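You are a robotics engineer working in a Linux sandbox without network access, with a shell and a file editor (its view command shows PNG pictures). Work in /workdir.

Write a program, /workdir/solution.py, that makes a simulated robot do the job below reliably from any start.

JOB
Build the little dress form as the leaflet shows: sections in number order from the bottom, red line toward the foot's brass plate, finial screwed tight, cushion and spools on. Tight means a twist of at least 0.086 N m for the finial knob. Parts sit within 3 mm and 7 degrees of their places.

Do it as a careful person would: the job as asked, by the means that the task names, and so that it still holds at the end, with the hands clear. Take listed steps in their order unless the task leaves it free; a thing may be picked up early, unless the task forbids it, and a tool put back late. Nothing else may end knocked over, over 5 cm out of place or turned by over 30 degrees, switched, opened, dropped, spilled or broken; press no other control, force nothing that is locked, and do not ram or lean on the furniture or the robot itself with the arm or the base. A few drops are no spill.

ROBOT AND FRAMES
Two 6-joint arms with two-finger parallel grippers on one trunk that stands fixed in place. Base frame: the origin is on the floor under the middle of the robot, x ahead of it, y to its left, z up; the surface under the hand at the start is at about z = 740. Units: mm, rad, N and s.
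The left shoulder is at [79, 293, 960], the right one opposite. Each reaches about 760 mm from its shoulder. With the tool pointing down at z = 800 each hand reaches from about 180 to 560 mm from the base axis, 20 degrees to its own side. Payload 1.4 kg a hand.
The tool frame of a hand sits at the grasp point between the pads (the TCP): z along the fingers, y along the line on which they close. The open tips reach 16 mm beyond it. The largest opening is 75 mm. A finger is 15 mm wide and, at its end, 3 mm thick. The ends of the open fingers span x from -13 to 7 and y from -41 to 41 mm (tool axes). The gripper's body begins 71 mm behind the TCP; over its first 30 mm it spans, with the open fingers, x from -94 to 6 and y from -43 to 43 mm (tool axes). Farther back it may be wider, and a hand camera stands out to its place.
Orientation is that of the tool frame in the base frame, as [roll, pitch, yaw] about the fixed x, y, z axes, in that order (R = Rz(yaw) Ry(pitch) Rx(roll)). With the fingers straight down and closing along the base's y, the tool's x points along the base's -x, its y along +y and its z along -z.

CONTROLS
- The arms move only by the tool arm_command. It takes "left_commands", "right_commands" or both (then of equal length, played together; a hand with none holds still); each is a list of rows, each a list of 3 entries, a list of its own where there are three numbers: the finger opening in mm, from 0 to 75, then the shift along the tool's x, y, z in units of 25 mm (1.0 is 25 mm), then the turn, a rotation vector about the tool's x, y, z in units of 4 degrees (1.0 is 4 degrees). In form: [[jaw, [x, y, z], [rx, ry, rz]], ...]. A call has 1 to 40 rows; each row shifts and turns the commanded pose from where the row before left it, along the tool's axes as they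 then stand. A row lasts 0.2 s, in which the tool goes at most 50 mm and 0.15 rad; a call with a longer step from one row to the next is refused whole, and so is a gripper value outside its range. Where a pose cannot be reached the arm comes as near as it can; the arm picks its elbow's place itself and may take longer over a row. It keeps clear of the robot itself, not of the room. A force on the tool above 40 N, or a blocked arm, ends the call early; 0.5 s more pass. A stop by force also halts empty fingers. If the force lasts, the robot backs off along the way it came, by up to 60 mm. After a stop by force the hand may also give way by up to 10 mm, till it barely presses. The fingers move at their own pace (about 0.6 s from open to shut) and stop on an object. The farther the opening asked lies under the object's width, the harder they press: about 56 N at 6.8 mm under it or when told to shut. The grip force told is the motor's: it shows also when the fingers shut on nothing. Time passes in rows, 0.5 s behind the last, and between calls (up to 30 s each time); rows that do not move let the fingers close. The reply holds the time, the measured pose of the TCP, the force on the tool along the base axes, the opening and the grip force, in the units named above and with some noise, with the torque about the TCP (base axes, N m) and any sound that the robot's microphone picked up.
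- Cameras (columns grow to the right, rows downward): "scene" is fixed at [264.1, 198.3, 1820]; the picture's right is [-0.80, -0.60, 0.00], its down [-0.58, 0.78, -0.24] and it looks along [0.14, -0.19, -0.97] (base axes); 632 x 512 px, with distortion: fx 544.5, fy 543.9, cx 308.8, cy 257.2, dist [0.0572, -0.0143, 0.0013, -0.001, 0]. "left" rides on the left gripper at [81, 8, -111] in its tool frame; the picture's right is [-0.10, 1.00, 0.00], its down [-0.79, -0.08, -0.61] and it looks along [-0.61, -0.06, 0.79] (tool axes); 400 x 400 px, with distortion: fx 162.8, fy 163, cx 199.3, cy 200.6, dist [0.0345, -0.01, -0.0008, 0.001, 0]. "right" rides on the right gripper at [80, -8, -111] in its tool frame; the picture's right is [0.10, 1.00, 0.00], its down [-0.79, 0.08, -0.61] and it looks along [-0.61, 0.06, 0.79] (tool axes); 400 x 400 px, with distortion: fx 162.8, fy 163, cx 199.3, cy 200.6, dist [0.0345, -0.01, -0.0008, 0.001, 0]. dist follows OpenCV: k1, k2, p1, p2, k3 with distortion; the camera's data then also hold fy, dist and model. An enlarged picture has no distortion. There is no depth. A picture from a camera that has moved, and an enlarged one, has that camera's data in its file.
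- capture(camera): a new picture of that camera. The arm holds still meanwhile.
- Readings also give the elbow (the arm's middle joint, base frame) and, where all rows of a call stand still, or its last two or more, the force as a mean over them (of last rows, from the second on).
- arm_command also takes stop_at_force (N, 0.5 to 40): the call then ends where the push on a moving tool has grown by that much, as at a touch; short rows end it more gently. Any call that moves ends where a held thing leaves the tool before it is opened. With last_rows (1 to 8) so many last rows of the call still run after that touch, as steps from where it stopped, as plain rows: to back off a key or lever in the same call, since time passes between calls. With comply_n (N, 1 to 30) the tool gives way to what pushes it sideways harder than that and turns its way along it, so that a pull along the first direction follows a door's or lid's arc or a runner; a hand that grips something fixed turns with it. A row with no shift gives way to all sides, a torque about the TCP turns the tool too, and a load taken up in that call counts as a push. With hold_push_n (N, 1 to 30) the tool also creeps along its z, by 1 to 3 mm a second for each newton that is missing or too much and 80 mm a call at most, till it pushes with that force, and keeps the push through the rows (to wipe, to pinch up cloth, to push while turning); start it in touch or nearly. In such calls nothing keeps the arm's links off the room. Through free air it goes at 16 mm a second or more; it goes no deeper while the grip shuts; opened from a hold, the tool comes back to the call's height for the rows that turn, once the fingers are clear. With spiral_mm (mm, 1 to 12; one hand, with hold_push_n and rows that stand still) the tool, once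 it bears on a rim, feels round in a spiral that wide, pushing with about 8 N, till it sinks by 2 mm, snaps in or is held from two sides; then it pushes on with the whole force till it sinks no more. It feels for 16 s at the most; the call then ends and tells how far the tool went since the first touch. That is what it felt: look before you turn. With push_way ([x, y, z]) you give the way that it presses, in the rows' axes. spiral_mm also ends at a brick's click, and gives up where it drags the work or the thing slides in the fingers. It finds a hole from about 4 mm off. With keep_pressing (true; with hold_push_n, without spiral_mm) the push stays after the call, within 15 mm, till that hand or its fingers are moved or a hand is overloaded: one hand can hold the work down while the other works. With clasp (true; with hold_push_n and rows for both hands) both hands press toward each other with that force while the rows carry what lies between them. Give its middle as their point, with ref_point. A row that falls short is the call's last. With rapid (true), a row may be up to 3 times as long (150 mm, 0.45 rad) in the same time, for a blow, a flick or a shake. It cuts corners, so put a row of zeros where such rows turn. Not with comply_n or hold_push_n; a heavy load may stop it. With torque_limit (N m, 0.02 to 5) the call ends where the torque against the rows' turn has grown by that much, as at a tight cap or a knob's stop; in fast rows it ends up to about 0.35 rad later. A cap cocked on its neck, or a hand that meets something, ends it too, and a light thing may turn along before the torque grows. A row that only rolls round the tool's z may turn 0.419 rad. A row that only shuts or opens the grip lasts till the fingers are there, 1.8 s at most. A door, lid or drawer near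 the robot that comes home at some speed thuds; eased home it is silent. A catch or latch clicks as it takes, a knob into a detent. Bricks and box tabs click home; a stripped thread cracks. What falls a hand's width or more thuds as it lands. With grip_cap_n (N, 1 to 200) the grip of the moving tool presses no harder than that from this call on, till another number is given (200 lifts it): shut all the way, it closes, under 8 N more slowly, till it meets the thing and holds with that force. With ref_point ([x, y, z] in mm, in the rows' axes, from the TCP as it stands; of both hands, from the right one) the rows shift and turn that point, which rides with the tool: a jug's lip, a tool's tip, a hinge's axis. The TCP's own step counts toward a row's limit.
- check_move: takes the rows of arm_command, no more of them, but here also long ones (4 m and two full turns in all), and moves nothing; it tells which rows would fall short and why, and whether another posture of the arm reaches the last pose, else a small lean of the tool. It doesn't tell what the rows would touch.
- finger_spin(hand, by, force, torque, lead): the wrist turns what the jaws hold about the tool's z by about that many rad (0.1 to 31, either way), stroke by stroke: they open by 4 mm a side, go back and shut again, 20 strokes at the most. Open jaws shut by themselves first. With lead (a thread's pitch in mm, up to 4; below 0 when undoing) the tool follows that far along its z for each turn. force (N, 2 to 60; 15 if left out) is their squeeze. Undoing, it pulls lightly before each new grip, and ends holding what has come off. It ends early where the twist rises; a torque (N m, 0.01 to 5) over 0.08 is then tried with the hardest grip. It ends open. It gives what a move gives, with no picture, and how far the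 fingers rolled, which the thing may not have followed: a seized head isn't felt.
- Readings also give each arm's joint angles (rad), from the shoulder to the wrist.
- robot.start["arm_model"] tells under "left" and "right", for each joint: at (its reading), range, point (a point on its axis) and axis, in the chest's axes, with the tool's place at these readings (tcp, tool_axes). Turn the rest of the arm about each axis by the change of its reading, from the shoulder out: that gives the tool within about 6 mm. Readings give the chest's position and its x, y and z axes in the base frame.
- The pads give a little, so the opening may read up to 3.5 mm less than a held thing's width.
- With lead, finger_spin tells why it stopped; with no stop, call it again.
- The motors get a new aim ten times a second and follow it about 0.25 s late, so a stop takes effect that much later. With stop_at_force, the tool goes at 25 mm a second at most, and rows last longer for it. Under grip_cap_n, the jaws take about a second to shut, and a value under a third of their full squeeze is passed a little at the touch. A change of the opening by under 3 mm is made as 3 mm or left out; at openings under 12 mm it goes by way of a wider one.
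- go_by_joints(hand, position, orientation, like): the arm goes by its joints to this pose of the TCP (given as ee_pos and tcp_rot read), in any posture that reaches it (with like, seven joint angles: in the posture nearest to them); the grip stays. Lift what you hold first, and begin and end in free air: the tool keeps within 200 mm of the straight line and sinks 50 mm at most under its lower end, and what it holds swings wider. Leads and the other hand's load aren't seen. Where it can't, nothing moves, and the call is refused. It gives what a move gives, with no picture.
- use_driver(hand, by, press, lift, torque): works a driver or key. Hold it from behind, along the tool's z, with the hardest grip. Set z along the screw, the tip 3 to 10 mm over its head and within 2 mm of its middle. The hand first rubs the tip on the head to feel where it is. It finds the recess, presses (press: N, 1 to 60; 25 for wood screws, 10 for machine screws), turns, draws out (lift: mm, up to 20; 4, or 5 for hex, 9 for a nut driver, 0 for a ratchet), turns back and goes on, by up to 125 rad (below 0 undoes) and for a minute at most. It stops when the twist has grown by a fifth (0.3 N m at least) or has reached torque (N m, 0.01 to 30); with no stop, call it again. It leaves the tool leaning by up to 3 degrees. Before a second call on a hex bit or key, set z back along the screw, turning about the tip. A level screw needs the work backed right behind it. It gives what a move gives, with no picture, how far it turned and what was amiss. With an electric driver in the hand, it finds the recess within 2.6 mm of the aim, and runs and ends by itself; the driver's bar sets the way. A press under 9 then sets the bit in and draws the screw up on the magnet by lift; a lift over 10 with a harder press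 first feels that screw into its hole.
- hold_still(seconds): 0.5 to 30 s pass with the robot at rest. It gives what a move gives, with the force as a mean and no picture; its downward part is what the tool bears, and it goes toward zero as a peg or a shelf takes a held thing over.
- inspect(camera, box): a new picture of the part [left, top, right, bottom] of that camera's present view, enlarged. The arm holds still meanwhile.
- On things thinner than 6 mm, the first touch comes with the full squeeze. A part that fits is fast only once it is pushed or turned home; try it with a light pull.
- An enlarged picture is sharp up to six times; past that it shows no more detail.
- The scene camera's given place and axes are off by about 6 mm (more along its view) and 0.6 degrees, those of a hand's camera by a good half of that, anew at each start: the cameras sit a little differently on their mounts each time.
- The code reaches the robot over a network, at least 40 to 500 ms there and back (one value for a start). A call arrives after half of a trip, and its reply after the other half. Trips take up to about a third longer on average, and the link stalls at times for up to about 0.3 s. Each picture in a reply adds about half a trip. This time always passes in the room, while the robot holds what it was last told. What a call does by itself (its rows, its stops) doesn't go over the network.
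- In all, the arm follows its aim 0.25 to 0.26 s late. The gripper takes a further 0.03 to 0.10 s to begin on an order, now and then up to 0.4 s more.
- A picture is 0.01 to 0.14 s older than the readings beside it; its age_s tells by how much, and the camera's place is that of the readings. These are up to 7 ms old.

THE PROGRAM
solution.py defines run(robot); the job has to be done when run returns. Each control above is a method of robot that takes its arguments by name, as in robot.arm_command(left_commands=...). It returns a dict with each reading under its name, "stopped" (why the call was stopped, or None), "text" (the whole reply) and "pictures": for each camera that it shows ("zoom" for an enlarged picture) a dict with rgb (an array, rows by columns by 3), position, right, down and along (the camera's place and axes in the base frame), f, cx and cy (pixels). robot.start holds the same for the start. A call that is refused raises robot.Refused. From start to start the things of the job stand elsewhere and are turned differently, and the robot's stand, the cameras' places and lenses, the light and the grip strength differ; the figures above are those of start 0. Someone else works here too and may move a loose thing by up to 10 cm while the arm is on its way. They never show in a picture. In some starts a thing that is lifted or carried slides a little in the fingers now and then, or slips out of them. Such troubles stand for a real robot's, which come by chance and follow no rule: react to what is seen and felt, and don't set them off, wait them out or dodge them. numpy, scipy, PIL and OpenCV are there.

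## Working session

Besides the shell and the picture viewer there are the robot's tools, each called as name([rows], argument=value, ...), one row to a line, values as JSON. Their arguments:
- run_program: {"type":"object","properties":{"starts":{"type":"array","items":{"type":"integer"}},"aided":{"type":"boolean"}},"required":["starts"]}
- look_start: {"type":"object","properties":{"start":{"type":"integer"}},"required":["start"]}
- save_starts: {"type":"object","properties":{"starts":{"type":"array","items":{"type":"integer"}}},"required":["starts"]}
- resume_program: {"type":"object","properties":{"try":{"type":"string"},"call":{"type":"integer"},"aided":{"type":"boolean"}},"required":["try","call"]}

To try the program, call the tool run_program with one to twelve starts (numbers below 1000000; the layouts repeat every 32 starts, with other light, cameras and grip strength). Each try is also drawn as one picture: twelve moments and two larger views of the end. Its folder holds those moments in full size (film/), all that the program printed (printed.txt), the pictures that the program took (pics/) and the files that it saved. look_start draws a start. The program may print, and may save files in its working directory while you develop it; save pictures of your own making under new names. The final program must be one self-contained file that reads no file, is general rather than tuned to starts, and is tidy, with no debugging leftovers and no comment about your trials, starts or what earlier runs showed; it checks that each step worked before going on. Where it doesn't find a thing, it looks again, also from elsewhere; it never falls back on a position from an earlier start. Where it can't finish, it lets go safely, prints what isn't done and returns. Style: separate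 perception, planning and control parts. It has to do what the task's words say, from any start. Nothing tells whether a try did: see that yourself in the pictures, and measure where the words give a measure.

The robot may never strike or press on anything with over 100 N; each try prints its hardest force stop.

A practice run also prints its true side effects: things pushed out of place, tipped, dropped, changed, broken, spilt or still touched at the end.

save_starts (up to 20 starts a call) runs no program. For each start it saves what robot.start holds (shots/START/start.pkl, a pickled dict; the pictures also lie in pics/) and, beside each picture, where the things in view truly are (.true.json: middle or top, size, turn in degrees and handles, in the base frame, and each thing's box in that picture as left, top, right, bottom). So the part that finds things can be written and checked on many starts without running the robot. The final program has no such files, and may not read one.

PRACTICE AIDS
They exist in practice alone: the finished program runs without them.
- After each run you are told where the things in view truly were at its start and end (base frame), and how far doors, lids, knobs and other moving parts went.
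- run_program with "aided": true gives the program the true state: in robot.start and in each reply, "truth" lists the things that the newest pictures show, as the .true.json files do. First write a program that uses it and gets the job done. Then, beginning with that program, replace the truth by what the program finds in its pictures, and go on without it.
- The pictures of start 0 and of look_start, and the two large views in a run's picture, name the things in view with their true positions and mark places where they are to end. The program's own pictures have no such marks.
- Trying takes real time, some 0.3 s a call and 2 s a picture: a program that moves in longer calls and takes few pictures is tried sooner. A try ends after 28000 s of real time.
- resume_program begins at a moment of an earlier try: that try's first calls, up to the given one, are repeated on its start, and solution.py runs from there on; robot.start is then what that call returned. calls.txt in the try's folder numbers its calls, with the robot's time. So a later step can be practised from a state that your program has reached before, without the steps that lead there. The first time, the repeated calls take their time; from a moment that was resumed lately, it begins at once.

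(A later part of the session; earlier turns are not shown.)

```bash
cd /workdir; cat src/c_vision.py src/d_belief.py
```

```text
from b_shapes import *

# ======================================================================================================
# Perception: one picture
# ======================================================================================================


def colour_features(rgb):
    """Log brightness, log red/green and log blue/green."""
    logs = np.log(rgb + 6.0)
    return np.stack([logs.mean(-1), logs[..., 0] - logs[..., 1], logs[..., 2] - logs[..., 1]], -1)


class View:
    """A picture with its lens."""

    def __init__(self, image, focal, centre, lens):
        self.image, self.focal, self.centre, self.lens = image, focal, centre, lens
        self.extent = np.array(image.shape[1::-1])

    @classmethod
    def of(cls, picture):
        return cls(picture["rgb"].astype(np.float32), np.array([picture["f"], picture.get("fy", picture["f"])]),
                   np.array([picture["cx"], picture["cy"]]), picture.get("dist"))

    def shrunk(self, factor):
        if factor < 1.2:
            return self
        size = np.round(self.extent / factor).astype(int)
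        scale = size / self.extent
        return View(cv2.resize(self.image, tuple(size), interpolation=cv2.INTER_AREA), self.focal * scale,
                    (self.centre + 0.5) * scale - 0.5, self.lens)

    def distort(self, x):
        if self.lens is None:
            return x
        k1, k2, p1, p2 = self.lens[:4]
        r2 = np.minimum((x ** 2).sum(-1, keepdims=True), 4)
        return (x * (1 + k1 * r2 + k2 * r2 ** 2) + 2 * x[..., :1] * x[..., 1:] * [p1, p2]
                + (r2 + 2 * x ** 2) * [p2, p1])

    def project(self, points):
        """Pixels of points given in the camera's frame."""
        return self.distort(points[..., :2] / np.maximum(points[..., 2:], 1)) * self.focal + self.centre

    def rays(self, pixels):
        x = seen = (pixels - self.centre) / self.focal
        for _ in range(4):
            x = x + seen - self.distort(x)
        return np.concatenate([x, np.ones_like(x[..., :1])], -1)

    def holds(self, pixels, border=0):
        return ((pixels >= border) & (pixels <= self.extent - 1 - border)).all(-1)

    def silhouette(self, solids, grown=0):
        """Mask of the pixels that the solids (shape, pose in the camera) cover."""
        mask = np.zeros(self.image.shape[:2], np.uint8)
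        for shape, T in solids:
            points = carry(T, shape.vertices)
            if points[:, 2].min() > 5:
                pixels = np.round(np.clip(self.project(points), -4000, 4000) * 8).astype(np.int32)
                cv2.fillConvexPoly(mask, cv2.convexHull(pixels), 1, shift=3)
        return cv2.dilate(mask, np.ones((2 * grown + 1,) * 2, np.uint8)) > 0


def sample(image, pixels):
    return cv2.remap(image, pixels.astype(np.float32), None, cv2.INTER_LINEAR, borderMode=cv2.BORDER_REPLICATE)


def cast(rays, solids):
    """Depth and material (-1 for none) of what rays (x, y, 1) meet first."""
    depth, material = np.full(len(rays), 1e5), np.full(len(rays), -1)
    for shape, T in solids:
        points = carry(T, shape.vertices)
        if points[:, 2].min() < 5:
            continue
        flat = points[:, :2] / points[:, 2:]
        near = np.flatnonzero(((rays[:, :2] > flat.min(0)) & (rays[:, :2] < flat.max(0))).all(1))
        if not len(near):
            continue
        normals, corners = shape.normals @ T[:3, :3].T, points[shape.faces]
        offsets = (normals * corners[:, 0]).sum(1)
        facing = np.flatnonzero(offsets < 0)
        corners, through = corners[facing], rays[near]
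        inside = np.all([through @ np.cross(corners[:, i], corners[:, i - 1]).T >= 0 for i in range(3)], 0)
        ray, face = np.nonzero(inside)
        ray, face = near[ray], facing[face]
        z = offsets[face] / np.minimum((rays[ray] * normals[face]).sum(1), -1e-9)
        np.minimum.at(depth, ray, z)
        first = z <= depth[ray]
        material[ray[first]] = shape.materials[face[first]]
    return depth, material


class Outline:
    """Points on the visible edges of a posed shape, each matched to an edge in the picture."""

    def __init__(self, view, shape, T, others, reach, on_felt):
        self.view = view
        self.spread(shape, T, others)
        if len(self.points):
            self.match(reach, on_felt)

    def spread(self, shape, T, others):
        view, vertices = self.view, carry(T, shape.vertices)
        facing = ((shape.normals @ T[:3, :3].T) * vertices[shape.faces[:, 0]]).sum(1) < 0
        a, b, one, two, sharp = shape.edges.T
        shown = (facing[one] != facing[two]) | (facing[one] & (sharp > 0))
        a, b, pixels = a[shown], b[shown], view.project(vertices)
        lengths = np.minimum(norm(pixels[b] - pixels[a], axis=1), 1000) + 1e-9
        ends = np.cumsum(lengths)
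        step = max(3.0, ends[-1] / 400)
        along = np.arange(step / 2, ends[-1], step)
        edge = np.searchsorted(ends, along)
        a, b, share = a[edge], b[edge], ((ends[edge] - along) / lengths[edge])[:, None]
        points = vertices[a] * share + vertices[b] * (1 - share)
        normals = (pixels[b] - pixels[a])[:, ::-1] * [1, -1] / lengths[edge, None]
        rays = points / np.maximum(points[:, 2:], 1)
        aside = np.pad(normals, ((0, 0), (0, 1))) * np.maximum(0.3 / np.maximum(points[:, 2:], 1), 1 / view.focal[0])
        depth, material = cast(np.vstack([rays, rays - aside, rays + aside]), [(shape, T), *others])
        depth, material = depth.reshape(3, -1), material.reshape(3, -1)
        seen = (depth[0] > points[:, 2] - 1) & (points[:, 2] > 10) & view.holds(view.project(points), 3)
        self.points, self.normals = carry(inv(T), points[seen]), normals[seen]
        self.pixels, self.sides = view.project(points[seen]), material[1:, seen]

    def match(self, reach, on_felt):
        """Seeks along each normal the step in colour that the materials on the two sides should give."""
        offsets = np.arange(-reach - 3, reach + 3.01, 0.5)
        lines = self.pixels[:, None] + self.normals[:, None] * offsets[:, None]
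        tangents = (self.normals[:, ::-1] * [1, -1])[:, None]
        profiles = sum(sample(self.view.image, lines + tangents * k) for k in (-1.5, 0, 1.5)) / 3
        slopes = 2 * ndimage.gaussian_filter1d(colour_features(profiles + 6), 1.6, axis=1, order=1)
        expected = PALETTE[np.maximum(self.sides[1], 0)] - PALETTE[np.maximum(self.sides[0], 0)]
        tint = norm(expected[:, 1:], axis=1)
        weights = np.column_stack([0.7 * np.clip(expected[:, 0] / 0.5, -1, 1),
                                   2.0 * expected[:, 1:] / np.maximum(tint, 0.18)[:, None]])
        scores = (slopes * weights[:, None]).sum(2) + 0.3 * abs(slopes[..., 0])
        self.contrast = np.clip(tint / 0.2 + abs(expected[:, 0]) / 0.7, 0.15, 1)
        if not on_felt:
            free = (self.sides < 0).any(0)
            scores[free] = (1.6 * norm(slopes[..., 1:], axis=2) + abs(slopes[..., 0]))[free]
        rows = np.arange(len(scores))
        best = (scores * np.exp(-0.5 * (offsets / reach) ** 2) * (abs(offsets) <= reach)).argmax(1)
        best = np.clip(best, 4, len(offsets) - 5)
        light = ndimage.gaussian_filter1d((profiles / 255) ** 2.2, 1.6, axis=1, order=1)
        ridge = (light * light[rows, best][:, None]).sum(2)
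        window = best[:, None] + np.arange(-3, 4)
        peak = window[rows, ridge[rows[:, None], window].argmax(1)]
        before, top, after = (ridge[rows, peak + k] for k in (-1, 0, 1))
        fine = np.clip(0.5 * (before - after) / np.minimum(before - 2 * top + after, -1e-12), -1, 1)
        self.found = self.pixels + self.normals * (offsets[peak] + 0.5 * fine)[:, None]
        self.strength = np.clip((scores[rows, best] - 0.025) / 0.06, 0, 1) * (abs(peak - best) < 3)

    def errors(self, T):
        """The distances in pixels left at pose T, and how a twist of T shrinks them."""
        points = carry(T, self.points)
        across = self.normals * self.view.focal / points[:, 2:]
        pull = np.column_stack([across, -(across * points[:, :2]).sum(1) / points[:, 2]]) @ T[:3, :3]
        return (((self.found - self.view.project(points)) * self.normals).sum(1),
                np.hstack([pull, np.cross(self.points, pull)]))


class Sighting:
    """A shape fitted to a picture: its pose in the camera, how well it fits, and what the picture tells of it."""

    def __init__(self, view, shape, guess, doubt, others, on_felt, slack, start=None):
        """The guess has the covariance doubt; the edges are sought up to slack mm from the start."""
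        self.shape, self.pose = shape, guess if start is None else start
        self.quality = self.support = self.marked = 0.0
        self.pixel = pixel = max(carry(guess, shape.middle)[2], 30) / view.focal[0]
        trust = np.linalg.inv(doubt + np.diag([0.01] * 3 + [1e-6] * 3))
        coarse = max(slack / pixel / 5, 1)
        for factor, reach in ((coarse, 5), (coarse, 3), (coarse ** 0.5, 3), (1, 2)):
            outline = Outline(view.shrunk(factor), shape, self.pose, others, reach, on_felt)
            if len(outline.points) < 12:
                return
            for scale in (reach / 2, reach / 4, 0.6):
                errors, slopes = outline.errors(self.pose)
                weights = outline.strength / (1 + (errors / scale) ** 2) ** 2
                weighted = slopes.T * weights / (0.25 * max(1, weights.sum() / 80))
                self.information, pull = weighted @ slopes, weighted @ errors
                step = np.linalg.solve(self.information + trust, pull + trust @ twist(inv(self.pose) @ guess))
                self.pose, self.pull = self.pose @ nudge(step), pull - self.information @ step
        close = abs(outline.errors(self.pose)[0]) < max(0.7, 0.3 / pixel)
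        met = close * np.minimum(2 * outline.strength, 1)
        self.support = outline.contrast @ met
        self.quality = self.support / outline.contrast.sum()
        marks = np.isin(outline.sides, [MATERIAL["red"], MATERIAL["brass"]]).any(0)
        self.marked = met[marks].sum() / (marks.sum() + 1)
        self.outline = outline

    def measurement(self, expected):
        """The twist from an expected pose to the seen one, and its covariance."""
        noise = np.linalg.inv(self.information + np.diag([1e-4] * 3 + [1e-1] * 3))
        middle = carry(self.pose, self.shape.middle)
        ray = middle @ self.pose[:3, :3]
        relative = 0.5 * self.pixel / self.shape.size
        bias = np.diag([(0.2 * self.pixel + 0.04) ** 2] * 3 + [(1.5 * relative + 0.002) ** 2] * 3)
        bias[:3, :3] += np.outer(ray, ray) * (relative + 0.001) ** 2
        lever = adjoint(shift(*self.shape.middle))
        return twist(inv(expected) @ self.pose) + noise @ self.pull, noise + lever @ bias @ lever.T


def felt_share(features):
    """How surely each pixel is felt, from its colour features next to the felt's."""
    return 1 / (1 + np.exp(np.clip((norm(features[..., 1:], axis=-1) - 0.19) / 0.025, -20, 20)))


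class Colouring:
    """How well each pixel of a picture suits each material; rates poses of a shape by that."""

    def __init__(self, view, felt, hidden):
        self.view = view = view.shrunk(view.focal[0] / 260)
        features = colour_features(cv2.GaussianBlur(view.image, (0, 0), 0.6)) - felt
        bare = felt_share(features)
        spread = 0.11 + 0.12 * norm(PALETTE[:, 1:], axis=1)
        distance = ((features - PALETTE[:, None, None]) / np.column_stack([spread * 0 + 0.55, spread, spread])
                    [:, None, None]) ** 2
        maps = (1 - bare) * (0.1 + 0.9 * np.exp(-0.5 * distance.sum(3))) - bare
        maps[MATERIAL["felt"]] = 0
        self.maps = np.pad(maps * ~view.silhouette(hidden), ((0, 0), (1, 1), (1, 1)))

    def rate(self, shape, poses):
        """Grows with the area that a shape covers at each pose and with the share of it that suits."""
        turned = poses[:, :3, :3].transpose(0, 2, 1)
        points = shape.patches @ turned + poses[:, None, :3, 3]
        facing = -np.einsum("ijk,ijk->ij", shape.patch_normals @ turned, points)
        pixels = np.clip(self.view.project(points) + 1.5, 0, self.view.extent + 1).astype(int)
        suits = self.maps[shape.patch_materials, pixels[..., 1], pixels[..., 0]]
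        areas = np.maximum(facing, 0) / np.maximum(points[..., 2], 30) ** 3 * shape.patch_area
        suited = (areas * suits).sum(1)
        return suited * abs(suited) / (areas.sum(1) + 1e-9)

    def climb(self, shape, start, doubt, count=300, rounds=4):
        """The best rated pose near a start with the covariance doubt, and its rating."""
        random = np.random.default_rng(0)
        values, vectors = np.linalg.eigh(doubt)
        root = vectors * np.sqrt(np.maximum(values, 0))
        for scale in 0.55 ** np.arange(rounds):
            twists = random.normal(size=(count, 6)) @ root.T * scale
            twists[0] = 0
            poses = np.tile(np.eye(4), (count, 1, 1))
            poses[:, :3, :3], poses[:, :3, 3] = Rotation.from_rotvec(twists[:, 3:]).as_matrix(), twists[:, :3]
            ratings = self.rate(shape, start @ poses)
            start = start @ poses[ratings.argmax()]
        return start, ratings.max()
from c_vision import *

# ======================================================================================================
# Perception: what is known of the arms and the parts
# ======================================================================================================

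# How an arm's true pose departs from its readings: joint offsets, sag per N m, play, a rest that changes with
# the posture, and twists of the shoulder and of the camera on its mount. Usual values and their spread.
OFFSET, SAG, PLAY, REST, STAND, SEAT = (slice(6 * i, 6 * i + 6) for i in range(6))
ARM_USUAL = np.concatenate([
    [0, 0.005, 0, 0, 0, 0], [0, 0.0007, 0.0005, 0.009, 0.015, 0], [-0.003, -0.0008, 0, 0, -0.0016, -0.0006],
    np.zeros(6), [0, 0, 0, -0.0015, -0.016, 0], np.zeros(6)])
ARM_SPREAD = np.concatenate([
    [0.012, 0.01, 0.01, 0.03, 0.035, 0.045], [0, 0.0006, 0.0006, 0.006, 0.008, 0], [0.0012] + [0.0008] * 5,
    [0.0015, 0.001, 0.001, 0.0013, 0.0016, 0.0016], [7, 4, 5, 0.003, 0.006, 0.001], [3, 3, 6, 0.006, 0.006, 0.006]])


def on_table(across, turn):
    """The spread of a part that stands on the table."""
    return np.array([across, across, 0.1, 0.002, 0.002, turn])


class Belief:
    """A Kalman filter over the calibration of both arms and the poses of the parts."""

    def __init__(self):
        sizes = {**{side: len(ARM_USUAL) for side in SIDES}, **{name: 6 for name in SHAPES}}
        ends = np.cumsum(list(sizes.values()))
        self.slot = {key: slice(end - size, end) for (key, size), end in zip(sizes.items(), ends)}
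        self.covariance = np.diag(np.concatenate([ARM_SPREAD, ARM_SPREAD, np.zeros(6 * len(SHAPES))]) ** 2)
        self.arm = {side: ARM_USUAL.copy() for side in SIDES}
        self.q, self.pushed = {side: np.zeros(6) for side in SIDES}, {side: np.zeros(6) for side in SIDES}
        self.poses, self.holder = {}, {}

    def read(self, side, q, lag):
        """Takes in an arm's joint angles, and how far they trail their command."""
        kept = math.exp(-norm(q - self.q[side]) / 0.5)
        rest = np.arange(REST.start, REST.stop) + self.slot[side].start
        self.arm[side][REST] *= kept
        self.covariance[rest] *= kept
        self.covariance[:, rest] *= kept
        self.covariance[rest, rest] += (1 - kept ** 2) * ARM_SPREAD[REST] ** 2
        self.q[side], self.pushed[side] = q, np.clip(lag / 0.004, -1, 1)

    def hand(self, side, q=None, pushed=None):
        """The true pose of a tool, now or at other joint readings."""
        arm = self.arm[side]
        q = self.q[side] if q is None else q
        pushed = self.pushed[side] if pushed is None else pushed
        rest = arm[REST] * math.exp(-norm(q - self.q[side]) / 0.5)
        true = q + arm[OFFSET] + arm[SAG] * gravity_torques(*chain(side, q)) + arm[PLAY] * pushed + rest
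        return shift(*SHOULDER[side]) @ nudge(arm[STAND]) @ shift(*-SHOULDER[side]) @ forward(side, true)

    def mount(self, side):
        return MOUNT[side] @ nudge(self.arm[side][SEAT])

    def camera(self, side):
        return self.hand(side) @ self.mount(side)

    def readings_for(self, side, T):
        """The joint readings at which the tool truly has the pose T, and their margin to the limits."""
        told = T
        for _ in range(3):
            q = joints(side, told)[0]
            told = forward(side, q) @ inv(self.hand(side, q)) @ T
        return joints(side, told)

    def where(self, name):
        return self.hand(self.holder[name]) @ self.poses[name] if name in self.holder else self.poses[name]

    def put(self, name, T, spread, holder=None):
        """Starts afresh on a part; a held part's pose is given in the tool's frame."""
        self.forget(name)
        self.poses[name] = T
        if holder:
            self.holder[name] = holder
        slot = self.slot[name]
        self.covariance[slot], self.covariance[:, slot] = 0, 0
        self.loosen(name, spread)

    def loosen(self, name, spread):
        self.covariance[self.slot[name], self.slot[name]] += np.diag(np.square(spread))

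    def forget(self, name):
        self.poses.pop(name, None)
        self.holder.pop(name, None)

    def hand_slopes(self, side):
        """How the state twists a tool, in the base frame."""
        T, points, axes = chain(side, self.q[side])
        screws = np.hstack([np.cross(points, axes), axes]).T
        slopes = np.zeros((6, len(self.covariance)))
        slopes[:, self.slot[side]] = np.hstack([
            screws, screws * gravity_torques(T, points, axes), screws * self.pushed[side], screws,
            adjoint(shift(*SHOULDER[side])), np.zeros((6, 6))])
        return slopes

    def expect(self, side, name):
        """The pose of a part (None: of the hand itself) in a camera, and how the state twists it."""
        T = self.hand(side) if name is None else self.where(name)
        seen = inv(self.camera(side)) @ T
        slopes = np.zeros((6, len(self.covariance)))
        if name is not None:
            moved = self.hand_slopes(self.holder[name]) if name in self.holder else 0
            slopes = adjoint(inv(T)) @ (moved - self.hand_slopes(side))
            slopes[:, self.slot[name]] = np.eye(6)
        slopes[:, self.slot[side]][:, SEAT] = -adjoint(inv(seen))
        return seen, slopes

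    def doubt(self, slopes):
        return slopes @ self.covariance @ slopes.T

    def absorb(self, side, name, sighting, gate=40.0):
        """Corrects the state by a sighting, unless that is too unlikely; tells whether it did."""
        expected, slopes = self.expect(side, name)
        change, noise = sighting.measurement(expected)
        noise[5, 5] += 1.0 if name in ROUND else 0.0
        weight = np.linalg.inv(self.doubt(slopes) + noise)
        self.surprise = change @ weight @ change
        if self.surprise > gate:
            return False
        shared = self.covariance @ slopes.T
        step = shared @ weight @ change
        self.covariance -= shared @ weight @ shared.T
        self.covariance = (self.covariance + self.covariance.T) / 2
        for key in SIDES:
            self.arm[key] += step[self.slot[key]]
        for key in self.poses:
            self.poses[key] = self.poses[key] @ nudge(step[self.slot[key]])
        return True
```

```bash
cd /workdir; cat src/e_eyes.py
```

```text
from d_belief import *

# ======================================================================================================
# Perception: looking through a wrist camera
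# ======================================================================================================

CELL = 2.5
MAP_X, MAP_Y = np.arange(100, 950, CELL), np.arange(-800, 800, CELL)
MAP_POINTS = np.stack(np.meshgrid(MAP_X, MAP_Y, [TABLE], indexing="ij"), -1)[:, :, 0]


def note(*words):
    pass


class Eye:
    """Takes the pictures of one wrist camera and turns them into beliefs."""

    def __init__(self, robot, belief, arm):
        self.robot, self.belief, self.arm, self.side = robot, belief, arm, arm.side
        self.wide = View.of(robot.start["pictures"][self.side])
        self.felts, self.tried, self.records = [], [], []

    def develop(self, picture):
        self.arm.read_camera(pose(np.array([picture["right"], picture["down"], picture["along"]]).T,
                                  picture["position"]))
        return View.of(picture)

    def glance(self):
        self.wide = self.develop(self.robot.capture(camera=self.side)["pictures"][self.side])
        return self.wide

    def pixels(self, points):
        """Where points of the room show in the whole picture."""
        return self.wide.project(carry(inv(self.belief.camera(self.side)), points))

    def zoom(self, points, border):
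        """An enlarged picture of the points with a border (mm) round them."""
        pixels = np.clip(self.pixels(points), 0, 400)
        distance = norm(np.mean(points, 0) - self.belief.camera(self.side)[:3, 3])
        middle = (pixels.min(0) + pixels.max(0)) / 2
        half = np.clip(np.ptp(pixels, axis=0).max() / 2 + border * self.wide.focal[0] / distance, 34, 199)
        u, v = np.clip(middle, half, 400 - half)
        box = [int(u - half), int(v - half), int(u + half), int(v + half)]
        return self.develop(self.robot.inspect(camera=self.side, box=box)["pictures"]["zoom"])

    def hand_solids(self):
        T = inv(self.belief.mount(self.side))
        return [(shape, T) for shape in PALM + finger_shapes(round(self.arm.gap))]

    def part_solids(self, *left_out):
        T = inv(self.belief.camera(self.side))
        return [(SHAPES[name], T @ self.belief.where(name)) for name in self.belief.poses if name not in left_out]

    @property
    def felt(self):
        return np.median(self.felts, 0)

    def learn_felt(self, view):
        """The felt's colour is the commonest one in the middle of the table."""
        points = MAP_POINTS[(abs(MAP_POINTS[..., 0] - 430) < 180) & (abs(MAP_POINTS[..., 1]) < 480)][::7]
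        pixels = self.pixels(points)
        u, v = pixels[view.holds(pixels) & (pixels[:, 1] < 175)].astype(int).T
        if len(u) > 300:
            self.felts.append(np.median(colour_features(view.image[v, u]), 0))

    def check_fingers(self):
        """Finds the open fingers in the picture, which tells how the camera sits on the hand."""
        view = self.zoom(carry(self.belief.hand(self.side), OPEN_FINGERS.vertices[OPEN_FINGERS.vertices[:, 2] > -25]), 3)
        seen, slopes = self.belief.expect(self.side, None)
        doubt, palm = self.belief.doubt(slopes), [(shape, seen) for shape in PALM]
        slack = float(np.clip(3 * math.sqrt(doubt[0, 0]), 2, 7))
        sighting = Sighting(view, OPEN_FINGERS, seen, doubt, palm, False, slack)
        ok = sighting.quality > 0.45 and self.belief.absorb(self.side, None, sighting)
        note("fingers", self.side, sighting, ok)
        return ok

    def measure(self, view, name, on_felt=True, least=0.5):
        """Refines a part's pose from a picture; tells whether it shows where it is believed to be."""
        shape, (seen, slopes) = SHAPES[name], self.belief.expect(self.side, name)
        doubt, start = self.belief.doubt(slopes), seen
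        spread = math.sqrt(np.trace(doubt[:3, :3]) + np.trace(doubt[3:5, 3:5]) * shape.radius ** 2
                           + (name not in ROUND) * doubt[5, 5] * shape.radius ** 2)
        if spread > 4:
            start = Colouring(view, self.felt, self.hand_solids()).climb(shape, seen, 2 * doubt)[0]
        sighting = Sighting(view, shape, seen, doubt, self.hand_solids() + self.part_solids(name), on_felt,
                            min(1.5 + 1.5 * spread, 6), start)
        ok = sighting.quality > least and sighting.support > 10 and self.belief.absorb(self.side, name, sighting)
        note("measure", name, sighting, ok, spread)
        return ok

    def in_sight(self, name):
        """The share of a part that the whole picture shows past the hand."""
        points = carry(self.belief.expect(self.side, name)[0], SHAPES[name].patches[::4])
        shown = self.wide.holds(self.wide.project(points), 3) & (points[:, 2] > 30)
        rays = points / np.maximum(points[:, 2:], 1)
        return np.mean(shown & (cast(rays, self.hand_solids())[0] > points[:, 2]))

    def table_masks(self, view, camera, height, hand, parts):
        """Which map cells, lifted to a height, show in a picture, which show felt, and which a known part."""
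        points = carry(inv(camera), MAP_POINTS + UP * height)
        pixels = view.project(points)
        bare = felt_share(colour_features(cv2.GaussianBlur(view.image, (0, 0), 0.7)) - self.felt)
        layers = sample(np.dstack([view.silhouette(hand, 4), bare, view.silhouette(parts, 2)]).astype(np.float32),
                        pixels)
        steep = camera[2, 3] - TABLE > 0.5 * norm(points, axis=2)
        shown = view.holds(pixels, 2) & (points[..., 2] > 30) & (layers[..., 0] < 0.5) & steep
        return shown, shown & (layers[..., 1] > 0.5), shown & (layers[..., 2] > 0.5)

    def strangers(self, view):
        """Places and half widths of things on the felt that no known part explains, nearest first."""
        camera = self.belief.camera(self.side)
        shown, bare, known = self.table_masks(view, camera, 10, self.hand_solids(), self.part_solids())
        depth = cv2.distanceTransform((shown & ~bare & ~known).astype(np.uint8), cv2.DIST_L2, 5) * CELL
        depth = cv2.GaussianBlur(depth, (0, 0), 1.5)

        def share(mask, reach):
            return cv2.blur(mask.astype(np.float32), (int(2 * reach / CELL),) * 2)

        peaks = (depth == ndimage.maximum_filter(depth, 15)) & (depth > 6.5) & (depth < 80)
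        peaks &= (share(shown, 38) > 0.97) & (share(bare | known, 110) > 0.35 * share(shown, 110))
        peaks &= (abs(MAP_POINTS[..., 0] - 510) < 320) & (abs(MAP_POINTS[..., 1]) < 660)
        found = zip(MAP_POINTS[peaks] + UP * 10, depth[peaks])
        return sorted(found, key=lambda item: norm(item[0] - camera[:3, 3]))

    def candidates(self, colouring, spot):
        """The best rated standing pose of each kind of part that covers a spot."""
        camera, rated = self.belief.camera(self.side), []
        for name, shape in SHAPES.items():
            ray = spot - camera[:3, 3]
            base = spot + ray / ray[2] * (TABLE + min(shape.middle[2], shape.patches[:, 2].mean()) - spot[2])
            yaws = [0.0] if name in ROUND or name == "pole" else np.arange(6) * math.pi / 6
            steps = np.linspace(-0.28, 0.28, 9) * shape.size
            poses = np.array([standing(base[0], base[1], yaw) for yaw in yaws]).repeat(81, 0)
            poses[:, :2, 3] += np.tile(list(itertools.product(steps, steps)), (len(yaws), 1))
            poses = inv(camera) @ poses
            start = poses[colouring.rate(shape, poses).argmax()]
            spread = [0.04 * shape.size] * 2 + [0, 0, 0, 0.2 * (len(yaws) > 1)]
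            seen, rating = colouring.climb(shape, start, np.diag(np.square(spread)), 60, 3)
            rated.append((rating, name, camera @ seen))
        return sorted(rated, key=lambda item: -item[0])

    def identify(self, spot, half_width):
        """Looks closely at a spot; gives the name and the sighting of the part that fits there best."""
        reach = 105 if half_width > 36 else 66 if half_width > 16 else 55
        view = self.zoom(spot + reach * np.array([[1, 0, 0], [-1, 0, 0], [0, 1, 0], [0, -1, 0]]), 0)
        others = self.hand_solids() + self.part_solids()
        rated = self.candidates(Colouring(view, self.felt, others), spot)
        camera, fits = self.belief.camera(self.side), []
        for rating, name, T in rated[:5]:
            if rating <= max(0.55 * rated[0][0], 0):
                break
            turns = [0] if name in ROUND else [0, 0.52, 1.05] if name == "pole" else [0, math.pi]
            for turn in turns:
                trial = copy.deepcopy(self.belief)
                trial.put(name, T @ pose(rz(turn)), on_table(20, 0.3))
                seen, slopes = trial.expect(self.side, name)
                sighting = Sighting(view, SHAPES[name], seen, trial.doubt(slopes), others, True, 5.0)
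                fits.append((sighting.quality + 0.2 * sighting.marked, name, sighting, rating / rated[0][0]))
        fits.sort(key=lambda fit: -fit[0])
        note("identify", spot, half_width, fits)
        return fits[0][1:3] if fits else (None, None)

    def adopt(self, name, sighting):
        """Takes a newly seen part into the belief, standing on the table."""
        camera = self.belief.camera(self.side)
        T = camera @ sighting.pose
        ray = T[:3, 3] - camera[:3, 3]
        x, y, _ = camera[:3, 3] + ray * (TABLE - camera[2, 3]) / ray[2]
        self.belief.put(name, standing(x, y, heading(T)), on_table(30, 0.3))
        if not self.belief.absorb(self.side, name, sighting):
            self.belief.forget(name)
        return name in self.belief.poses

    def look(self, *names, border=8, on_felt=True):
        """Measures some parts in one enlarged picture; tells for each whether it showed as believed."""
        view = self.zoom(np.vstack([carry(self.belief.where(name), SHAPES[name].vertices) for name in names]), border)
        return [self.measure(view, name, on_felt) for name in names]

    def confirm(self, name, spread, on_felt=True):
        """Looks for a part where it is believed to be, and then farther and farther round there."""
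        view = self.zoom(carry(self.belief.where(name), SHAPES[name].vertices), 16)
        for scale in (1, 3, 6):
            self.belief.loosen(name, spread * scale)
            if self.measure(view, name, on_felt, 0.5 if scale == 1 else 0.6):
                return True
        return False

    def vacated(self, view, name):
        """The share of a part's believed place that shows bare felt."""
        points = carry(self.belief.expect(self.side, name)[0], SHAPES[name].patches)
        colours = sample(view.image, view.project(points)[None])
        return felt_share(colour_features(colours) - self.felt).mean()

    def sweep(self, fixed=()):
        """Takes a whole picture, checks the parts in it that aren't fixed, and names the things that are new."""
        view = self.glance()
        self.learn_felt(view)
        self.records.append((view, self.belief.camera(self.side), self.hand_solids()))
        for name in sorted(self.belief.poses, key=lambda name: -SHAPES[name].size):
            if name in fixed or name in self.belief.holder or self.in_sight(name) < 0.9:
                continue
            if not self.measure(view, name) and self.vacated(view, name) > 0.25:
                if not self.confirm(name, on_table(2.5, 0.07)):
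                    note("GONE", name)
                    self.belief.forget(name)
        seen_here = []
        while len(self.belief.poses) < len(SHAPES):
            spots = [(spot, width) for spot, width in self.strangers(view)
                     if all(norm(spot - other) > 25 for other in seen_here)
                     and sum(norm(spot - other) < 30 for other in self.tried) < 2]
            if not spots:
                break
            seen_here.append(spots[0][0])
            name, sighting = self.identify(*spots[0])
            if not (name and sighting.quality > 0.6 and name not in self.belief.poses
                    and self.adopt(name, sighting)):
                self.tried.append(spots[0][0])


def chart_table(eyes, belief):
    """From the whole pictures so far: the mask of the table top, and points on all things that aren't parts."""
    levels = [4, 14, 26, 42, 62, 90, 130, 180, 250]
    clear = np.zeros((len(levels), *MAP_POINTS.shape[:2]), bool)
    foreign = np.zeros(MAP_POINTS.shape[:2], bool)
    watched = foreign.copy()
    for eye in eyes:
        for view, camera, hand in eye.records:
            parts = [(SHAPES[name], inv(camera) @ T) for name, T in belief.poses.items()]
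            for level, height in enumerate(levels[:-1]):
                shown, bare, known = eye.table_masks(view, camera, height, hand, parts)
                clear[level] |= bare
                if level == 0:
                    foreign |= shown & ~bare & ~known
                    watched |= shown
    clear[-1] = True
    labels = ndimage.label(ndimage.binary_opening(clear[0], iterations=2))[0]
    felt = labels == np.bincount(labels[labels > 0]).argmax()
    top = cv2.fillConvexPoly(np.zeros(felt.shape, np.uint8), cv2.convexHull(cv2.findNonZero(felt.astype(np.uint8))), 1) > 0
    taken = np.zeros(felt.shape, np.uint8)
    for name, T in belief.poses.items():
        cells = (carry(T, SHAPES[name].vertices)[:, 1::-1] - [MAP_Y[0], MAP_X[0]]) / CELL
        cv2.fillConvexPoly(taken, cv2.convexHull(np.round(cells).astype(np.int32)), 1)
    blocked = (foreign | ~watched) & ~clear[0] & ~ndimage.binary_dilation(taken, iterations=3)
    blocked = ndimage.binary_opening(blocked & (ndimage.binary_erosion(top, iterations=4) | (MAP_POINTS[..., 0] > 480)))
    heights = np.array(levels)[clear.argmax(0)] * blocked
    points = []
    for height in range(4, 250, 8):
        solid = heights > height
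        rim = solid & ~(ndimage.binary_erosion(solid, border_value=1) & (heights > height + 8))
        points.append(MAP_POINTS[rim][::2 if height < 60 else 5] + UP * height)
    return top & ~blocked, np.vstack(points)
```

```bash
cd /workdir; cat src/f_planning.py
```

```text
from e_eyes import *

# ======================================================================================================
# Planning
# ======================================================================================================

# Each part in the leaflet's order: its place on the foot, and how far above that it starts to engage.
PLACES = {"foot": (shift(0, 0, 0), 0.0), "blue spool": (shift(-PIN, 0, 12), 34.4), "cushion": (shift(0, 0, 12), 20.0),
          "yellow spool": (shift(PIN, 0, 12), 34.4), "pole": (shift(0, 0, 14), 18.0),
          "hem board": (shift(0, 0, 94), 12.7),
          **{name: (shift(0, 0, 112 + SECTION * i), PEG) for i, name in enumerate(SECTIONS + ["shoulder"])},
          "neck": (shift(0, 0, 280), 25.8), "finial": (shift(0, 0, 298), 7.8)}
ORDER = list(PLACES)
TILTS = (0.1, 0.25, 0.38, 0.48, 0.58, 0.68, 0.76, 0.82, 0.87, 0.92, 0.97, 1.03, 1.1)
HOVER = 45.0
CAMERA_BODY, CAMERA_RADIUS = (0, 0, -6), 21.0

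Grasp = collections.namedtuple("Grasp", "hand width opening cost")
Move = collections.namedtuple("Move", "name side grasp target")


def holds_of(name, firm):
    """Where a part can be pinched: x, height of the fingertips, directions (None: any) and a cost."""
    lengthwise, square_on = [0, math.pi], list(np.arange(4) * math.pi / 2)
    pegs = [(x, SHAPES[name].height - PEG + 1.2, None, 5 - r / 2) for x, r in PEGS]
    best, others = {
        "foot": ((0, 14.5, square_on, 0), []),
        "pole": ((0, 81.2, square_on, 0), [(0, 62, None, 1)]),
        "blue spool": ((0, 12, None, 0), [(0, 20, None, 0.5)]),
        "yellow spool": ((0, 12, None, 0), [(0, 20, None, 0.5)]),
        "cushion": ((0, 3, None, 0), []),
        "neck": ((0, 3, None, 0), [(0, 8, None, 0.5)]),
        "finial": ((0, 2, None, 0), [(0, 14, None, 0.5)]),
        "hem board": ((0, 4, lengthwise, 0), pegs),
        "shoulder": ((0, 2.2, lengthwise, 0), [(0, 25, None, 1)]),
    }.get(name, ((0, 3, lengthwise, 0), pegs))
    return [best] if firm else [best, *others]


@functools.lru_cache(None)
def grasps_of(name, firm):
    """Hand poses in the frame of an upright part. Firm ones are good for building with."""
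    grasps, skin = [], SHAPES[name].skin
    for x, height, azimuths, cost in holds_of(name, firm):
        within = skin[(skin[:, 2] > height - 0.5) & (skin[:, 2] < height + 16)]
        if x or name == "foot":
            within = within[norm(within[:, :2] - [x, 0], axis=1) < 15]
        if name == "foot":
            within = np.pad(square(10), ((0, 0), (0, 1)))
        for azimuth in np.arange(24) * math.tau / 24 if azimuths is None else azimuths:
            across = (within - [x, 0, 0]) @ rz(azimuth)[:, 1]
            width = np.ptp(across)
            shorts = [0.0] if firm or width < 25 or name == "pole" else [0.0, 0.12 * width, 0.22 * width]
            for tilt, short in itertools.product(TILTS, shorts):
                if width < WIDEST - 7 and (not short or tilt > 0.7):
                    c, s = math.cos(tilt), math.sin(tilt)
                    offset = [-10 * s - c - short, (across.min() + across.max()) / 2, height + TIP * c + FINGER_FRONT * s]
                    grasps.append(Grasp(tool([x, 0, 0] + rz(azimuth) @ offset, azimuth, tilt), width,
                                        min(width + 20, WIDEST), cost + 20 * short / width + 2 * abs(tilt - 0.4)))
    return grasps


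def box_distance(*beyond):
    """Distance to a box, from how far points lie beyond it along each axis."""
    beyond = np.array(beyond)
    return np.sqrt((np.maximum(beyond, 0) ** 2).sum(0)) + np.minimum(beyond.max(0), 0)


def rod_distance(points, a, b, radius):
    share = np.clip((points - a) @ (b - a) / ((b - a) @ (b - a)), 0, 1)
    return norm(points - a - share[:, None] * (b - a), axis=1) - radius


def finger_distance(points, gap):
    """Distance from points in the tool's frame to the fingers."""
    x, y, z = points.T
    levels, *faces = np.array(FINGER).T
    back, inner, outer = (np.interp(z, levels, face) for face in faces)
    y = abs(y) - gap / 2
    return box_distance(np.maximum(x - FINGER_FRONT, 0.74 * (back - x)), np.maximum(inner - y, y - outer),
                        np.maximum(z - TIP, levels[0] - z))


def body_distance(points, side, gap):
    """Distance from points in the tool's frame to the palm, the motor and the camera."""
    x, y, z = points.T
    palm = box_distance(abs(x + 42) - 52, abs(y) - max(45, gap / 2 + 24), abs(z + 80) - 22)
    motor = rod_distance(points, np.array([-44, 0, -101.0]), -HAND, 36)
    camera = carry(MOUNT[side], CAMERA_BODY)
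    stalk = rod_distance(points, np.array([-20, 0, -135.0]), camera, 9)
    return np.min([palm, motor, stalk, norm(points - camera, axis=1) - CAMERA_RADIUS], 0)


def own_body():
    """Points on the bench that the arms stand on, and on their columns."""
    across = np.arange(-520, 520, 9)
    bench = [(163, y, z) for y in across for z in range(760, 857, 9)] + [(x, y, 857) for y in across for x in range(64, 164, 9)]
    return np.vstack([bench] + [np.pad(disc(60), ((0, 0), (0, 1))) + shoulder + UP * z
                                for shoulder in SHOULDER.values() for z in range(-100, 50, 12)])


class Room:
    """The things to keep clear of, as points."""

    def __init__(self, belief, fixtures, things):
        self.belief = belief
        self.points = np.vstack([fixtures] + [carry(T, SHAPES[name].skin) for name, T in things])
        self.tall = self.points[self.points[:, 2] > TABLE + 70][::3]

    def clearance(self, side, q, gap, load=None, low=False):
        """The least distance from an arm and its load (name, pose in the hand) to anything.

        With low, the fingertips and the load may come down to the table.
        """
        T = self.belief.hand(side, q)
        offsets = self.points - carry(T, [0, 0, -70])
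        points = carry(inv(T), self.points[np.einsum("ij,ij->i", offsets, offsets) < 190 ** 2])
        corners = [(x, y * (gap / 2 + w), z) for x, w, z in ((7, 3, TIP), (-4.5, 3, TIP), (-94, 23, -53), (12, 23, -58))
                   for y in (-1, 1)]
        heights = carry(T, corners)[:, 2] - TABLE
        least = [60.0, heights[:4].min() + 30 * low, heights[4:].min(), carry(T @ MOUNT[side], CAMERA_BODY)[2] - TABLE - CAMERA_RADIUS]
        if len(points):
            least += [finger_distance(points, gap).min(), body_distance(points, side, gap).min() - 3]
        if load and not low:
            shape = SHAPES[load[0]]
            least.append(carry(T @ load[1], shape.vertices)[:, 2].min() - TABLE)
            if len(points):
                x, y, z = carry(inv(load[1]), points).T
                a, b, c = np.maximum(shape.high, -shape.low)
                rim = (np.hypot(x / a, y / b) - 1.05) * b
                least.append(box_distance(rim, np.maximum(z - c, -z)).min())
        if len(self.tall):
            _, _, elbow, wrist, knuckle, _ = chain(side, q)[1]
            least += [rod_distance(self.tall, a, b, 48).min() for a, b in ((elbow, wrist), (wrist, knuckle))]
        return min(least)

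    def reaches(self, side, T, gap, rise):
        """The clearance on the way straight down to a tool pose from a height; below zero if out of reach."""
        least = 60.0
        for height in (0, rise, rise / 2):
            q, margin = self.belief.readings_for(side, shift(0, 0, height) @ T)
            if margin < 0.03:
                return -1.0
            least = min(least, self.clearance(side, q, gap, low=True), 4 + 60 * margin)
            if least < 0:
                break
        return least

    def route(self, side, start, goal, gap, load=None):
        """Joint postures that lead from start to goal clear of everything, or None."""
        nodes = [start, goal]
        for q in (start, goal):
            T = forward(side, q)
            inward = (SHOULDER[side] - T[:3, 3]) * [1, 1, 0]
            for pull, rise in itertools.product((0, 0.15, 0.35), (0, 35, 90, 160, 250)):
                q, margin = joints(side, shift(*(inward * pull + UP * rise)) @ T)
                if margin > 0.05 and (pull or rise):
                    nodes.append(q)
        nodes += [posture(side, bearing, 250, 1000, 0, 0.3) for bearing in (-0.5, 0.0, 0.5)]
        room = [self.clearance(side, q, gap, load) for q in nodes]
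        marks = np.array([carry(forward(side, q), [(0, 0, 0), (80, 0, -110), (-90, 0, -60)]) for q in nodes])
        lengths = norm(marks[:, None] - marks[None], axis=3).max(2)

        @functools.lru_cache(None)
        def free(a, b, wanted):
            shares = np.linspace(0, 1, int(lengths[a, b] / 16) + 3)[1:-1]
            for share in shares[np.argsort(abs(shares - 0.5))]:
                needed = min(wanted, room[a] - 2 + 0.15 * share * lengths[a, b],
                             room[b] - 2 + 0.15 * (1 - share) * lengths[a, b])
                if self.clearance(side, nodes[a] + share * (nodes[b] - nodes[a]), gap, load) < needed:
                    return False
            return True

        for wanted in (24, 12):
            vias = [i for i in range(2, len(nodes)) if room[i] > wanted]
            routes = [(0, *via, 1) for count in range(3) for via in itertools.permutations(vias, count)]
            routes.sort(key=lambda route: sum(lengths[a, b] + 15 for a, b in zip(route, route[1:])))
            for route in routes:
                if all(free(a, b, wanted) for a, b in zip(route, route[1:])):
                    return [nodes[i] for i in route[1:]]
        return None


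def posture(side, bearing, distance, height, turn, tilt):
    """Joints for a hand at a bearing and distance from its shoulder; the right arm mirrors the left."""
    sign = SIDES[side]
    position = SHOULDER[side] * [1, 1, 0] + rz(sign * bearing) @ [distance, 0, height]
    return joints(side, tool(position, sign * (bearing + turn), tilt))[0]


def crowding(clearance):
    """What it costs to work with little room."""
    return 12 / clearance if clearance > 3 else math.inf


class Planner:
    """Chooses the site for the form, and which hand takes a part how and where to."""

    def __init__(self, belief, top, fixtures):
        self.belief, self.fixtures = belief, np.vstack([fixtures, own_body()])
        self.free = cv2.distanceTransform(top.astype(np.uint8), cv2.DIST_L2, 5) * CELL
        sites = [standing(x, y, math.pi / 2) for x in (345, 330, 360) for y in (0, -25, 25, -50, 50)]
        rim = np.pad(oval(100, 70), ((0, 0), (0, 1)))
        self.site = max(sites, key=lambda T: min(self.elbow_room(carry(T, rim)).min(), 20))

    def elbow_room(self, points):
        """How far points of the table are from its edges and from things that aren't parts."""
        cells = np.round((points[..., :2] - [MAP_X[0], MAP_Y[0]]) / CELL).astype(int)
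        cells = np.clip(cells, 0, np.array(self.free.shape) - 1)
        return self.free[cells[..., 0], cells[..., 1]]

    def room(self, *left_out, ghosts=()):
        """The room as believed, with ghosts of parts where they are to end."""
        things = [(name, T) for name, T in self.belief.poses.items()
                  if name not in left_out and name not in self.belief.holder]
        return Room(self.belief, self.fixtures, things + [(name, self.site @ PLACES[name][0]) for name in ghosts])

    def in_the_way(self, name):
        """Whether a part lies where the foot is to stand or where the hands work round it."""
        x, y, _ = carry(inv(self.site) @ self.belief.where(name), SHAPES[name].vertices).T
        return np.hypot(x / 112, y / 85).min() < (1.6 if name == "pole" else 1)

    def places_on_form(self, name):
        """The poses, all alike, in which a part may end."""
        turns = 24 if name in ROUND else {"pole": 4, "foot": 2}.get(name, 1)
        return [(self.site @ PLACES[name][0] @ pose(rz(math.tau * k / turns)), 0.0) for k in range(turns)]

    def places_on_table(self, name, side):
        """Free spots near a part, and turns there, from which it is easily taken for building."""
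        shape, now = SHAPES[name], self.belief.where(name)
        spots = MAP_POINTS[::8, ::8].reshape(-1, 3)
        away = spots - SHOULDER[side]
        distance, bearing = norm(away[:, :2], axis=1), np.arctan2(away[:, 1], away[:, 0])
        others = self.room(name, ghosts=["foot"]).points
        others = cKDTree(others[others[:, 2] < TABLE + 60, :2])
        space = np.minimum(others.query(spots[:, :2], distance_upper_bound=200)[0], self.elbow_room(spots)) - shape.radius
        costs = (norm(spots - now[:3, 3], axis=1) / 250 + 45 / np.clip(space, 1, 60) + abs(distance - 380) / 200
                 + np.maximum(260 - norm(spots - self.site[:3, 3], axis=1), 0) / 25)
        costs[(space < 18) | (distance < 230) | (distance > 540) | (abs(bearing) > 0.8)] = math.inf
        building = 0.0 if side == "right" else math.pi
        building += heading(self.site) - math.pi / 2
        places = []
        for _ in range(10):
            best = costs.argmin()
            if costs[best] == math.inf:
                break
            for turn in np.arange(-9, 9) * math.pi / 9:
                awkward = 0 if name in ROUND or name == "pole" else min(abs(turn) ** 3 / 3, 4)
                places.append((standing(*spots[best, :2], bearing[best] + turn - building), costs[best] + awkward))
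            costs[norm(spots - spots[best], axis=1) < 50] = math.inf
        return places

    def best_end(self, name, side, hand, width, onto_form, targets, room, budget):
        """The cheapest of some targets for a part with a hand at a pose in its frame, and its cost."""
        rise = PLACES[name][1] + 14 if onto_form and name != "foot" else 25
        ends, best = [], None
        for target, cost in targets:
            q, margin = joints(side, shift(0, 0, rise) @ target @ hand)
            if margin > 0.02:
                tight = joints(side, shift(0, 0, rise + 25) @ target @ hand)[1] < 0.05
                ends.append((cost + 0.15 * q[5] ** 2 + 0.3 / (margin + 0.1) + 1.5 * tight, target))
        for cost, target in sorted(ends, key=lambda end: end[0])[:12]:
            if cost + 0.2 > budget:
                break
            cost += crowding(room.reaches(side, target @ hand, width + 12, rise))
            if cost < budget:
                best, budget = target, cost
        return best, budget

    def plan(self, name, onto_form, ghosts=(), shunned=()):
        """The best move of a part onto the form, or else to a handier spot on the table; None if there is none."""
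        now, skin = self.belief.where(name), SHAPES[name].skin
        room, best, best_cost = self.room(name, ghosts=ghosts), None, math.inf
        below = [ghost for ghost in ghosts if ORDER.index(ghost) < ORDER.index(name)]
        goal_room = self.room(name, ghosts=below) if onto_form else room
        for side in SIDES:
            if norm(now[:2, 3] - SHOULDER[side][:2]) > 790:
                continue
            targets = self.places_on_form(name) if onto_form else self.places_on_table(name, side)
            options = []
            for grasp in grasps_of(name, onto_form):
                q, margin = joints(side, shift(*(SHOULDER[side] - now[:3, 3]) * [0.02, 0.02, 0]) @ now @ grasp.hand)
                if margin > 0:
                    again = sum(side == other.side and norm(grasp.hand[:3, :3] - other.grasp.hand[:3, :3]) < 0.3
                                for other in shunned)
                    options.append((grasp.cost + 0.15 * q[5] ** 2 + 0.2 / (margin + 0.1) + 2 * again, grasp))
            cheapest = min([cost for _, cost in targets], default=math.inf)
            for cost, grasp in sorted(options, key=lambda option: option[0]):
                if cost + cheapest + 0.6 > best_cost:
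                    break
                points = carry(inv(grasp.hand), skin)
                if min(finger_distance(points, grasp.opening).min() - 0.5,
                       body_distance(points, side, grasp.opening).min() - 5) < 0:
                    continue
                cost += crowding(room.reaches(side, now @ grasp.hand, grasp.opening, HOVER))
                if cost + cheapest < best_cost:
                    target, extra = self.best_end(name, side, grasp.hand, grasp.width, onto_form, targets, goal_room,
                                                  best_cost - cost)
                    if target is not None:
                        best, best_cost = Move(name, side, grasp, target), cost + extra
        note("plan", name, onto_form, best and best.side, best_cost, best and math.acos(-best.grasp.hand[2, 2]))
        return best

    def spot_for_load(self, name, side, gap):
        """Where on the table to put a part as it now sits in a hand; None if nowhere."""
        return self.best_end(name, side, inv(self.belief.poses[name]), gap, False, self.places_on_table(name, side),
                             self.room(), math.inf)[0]
```

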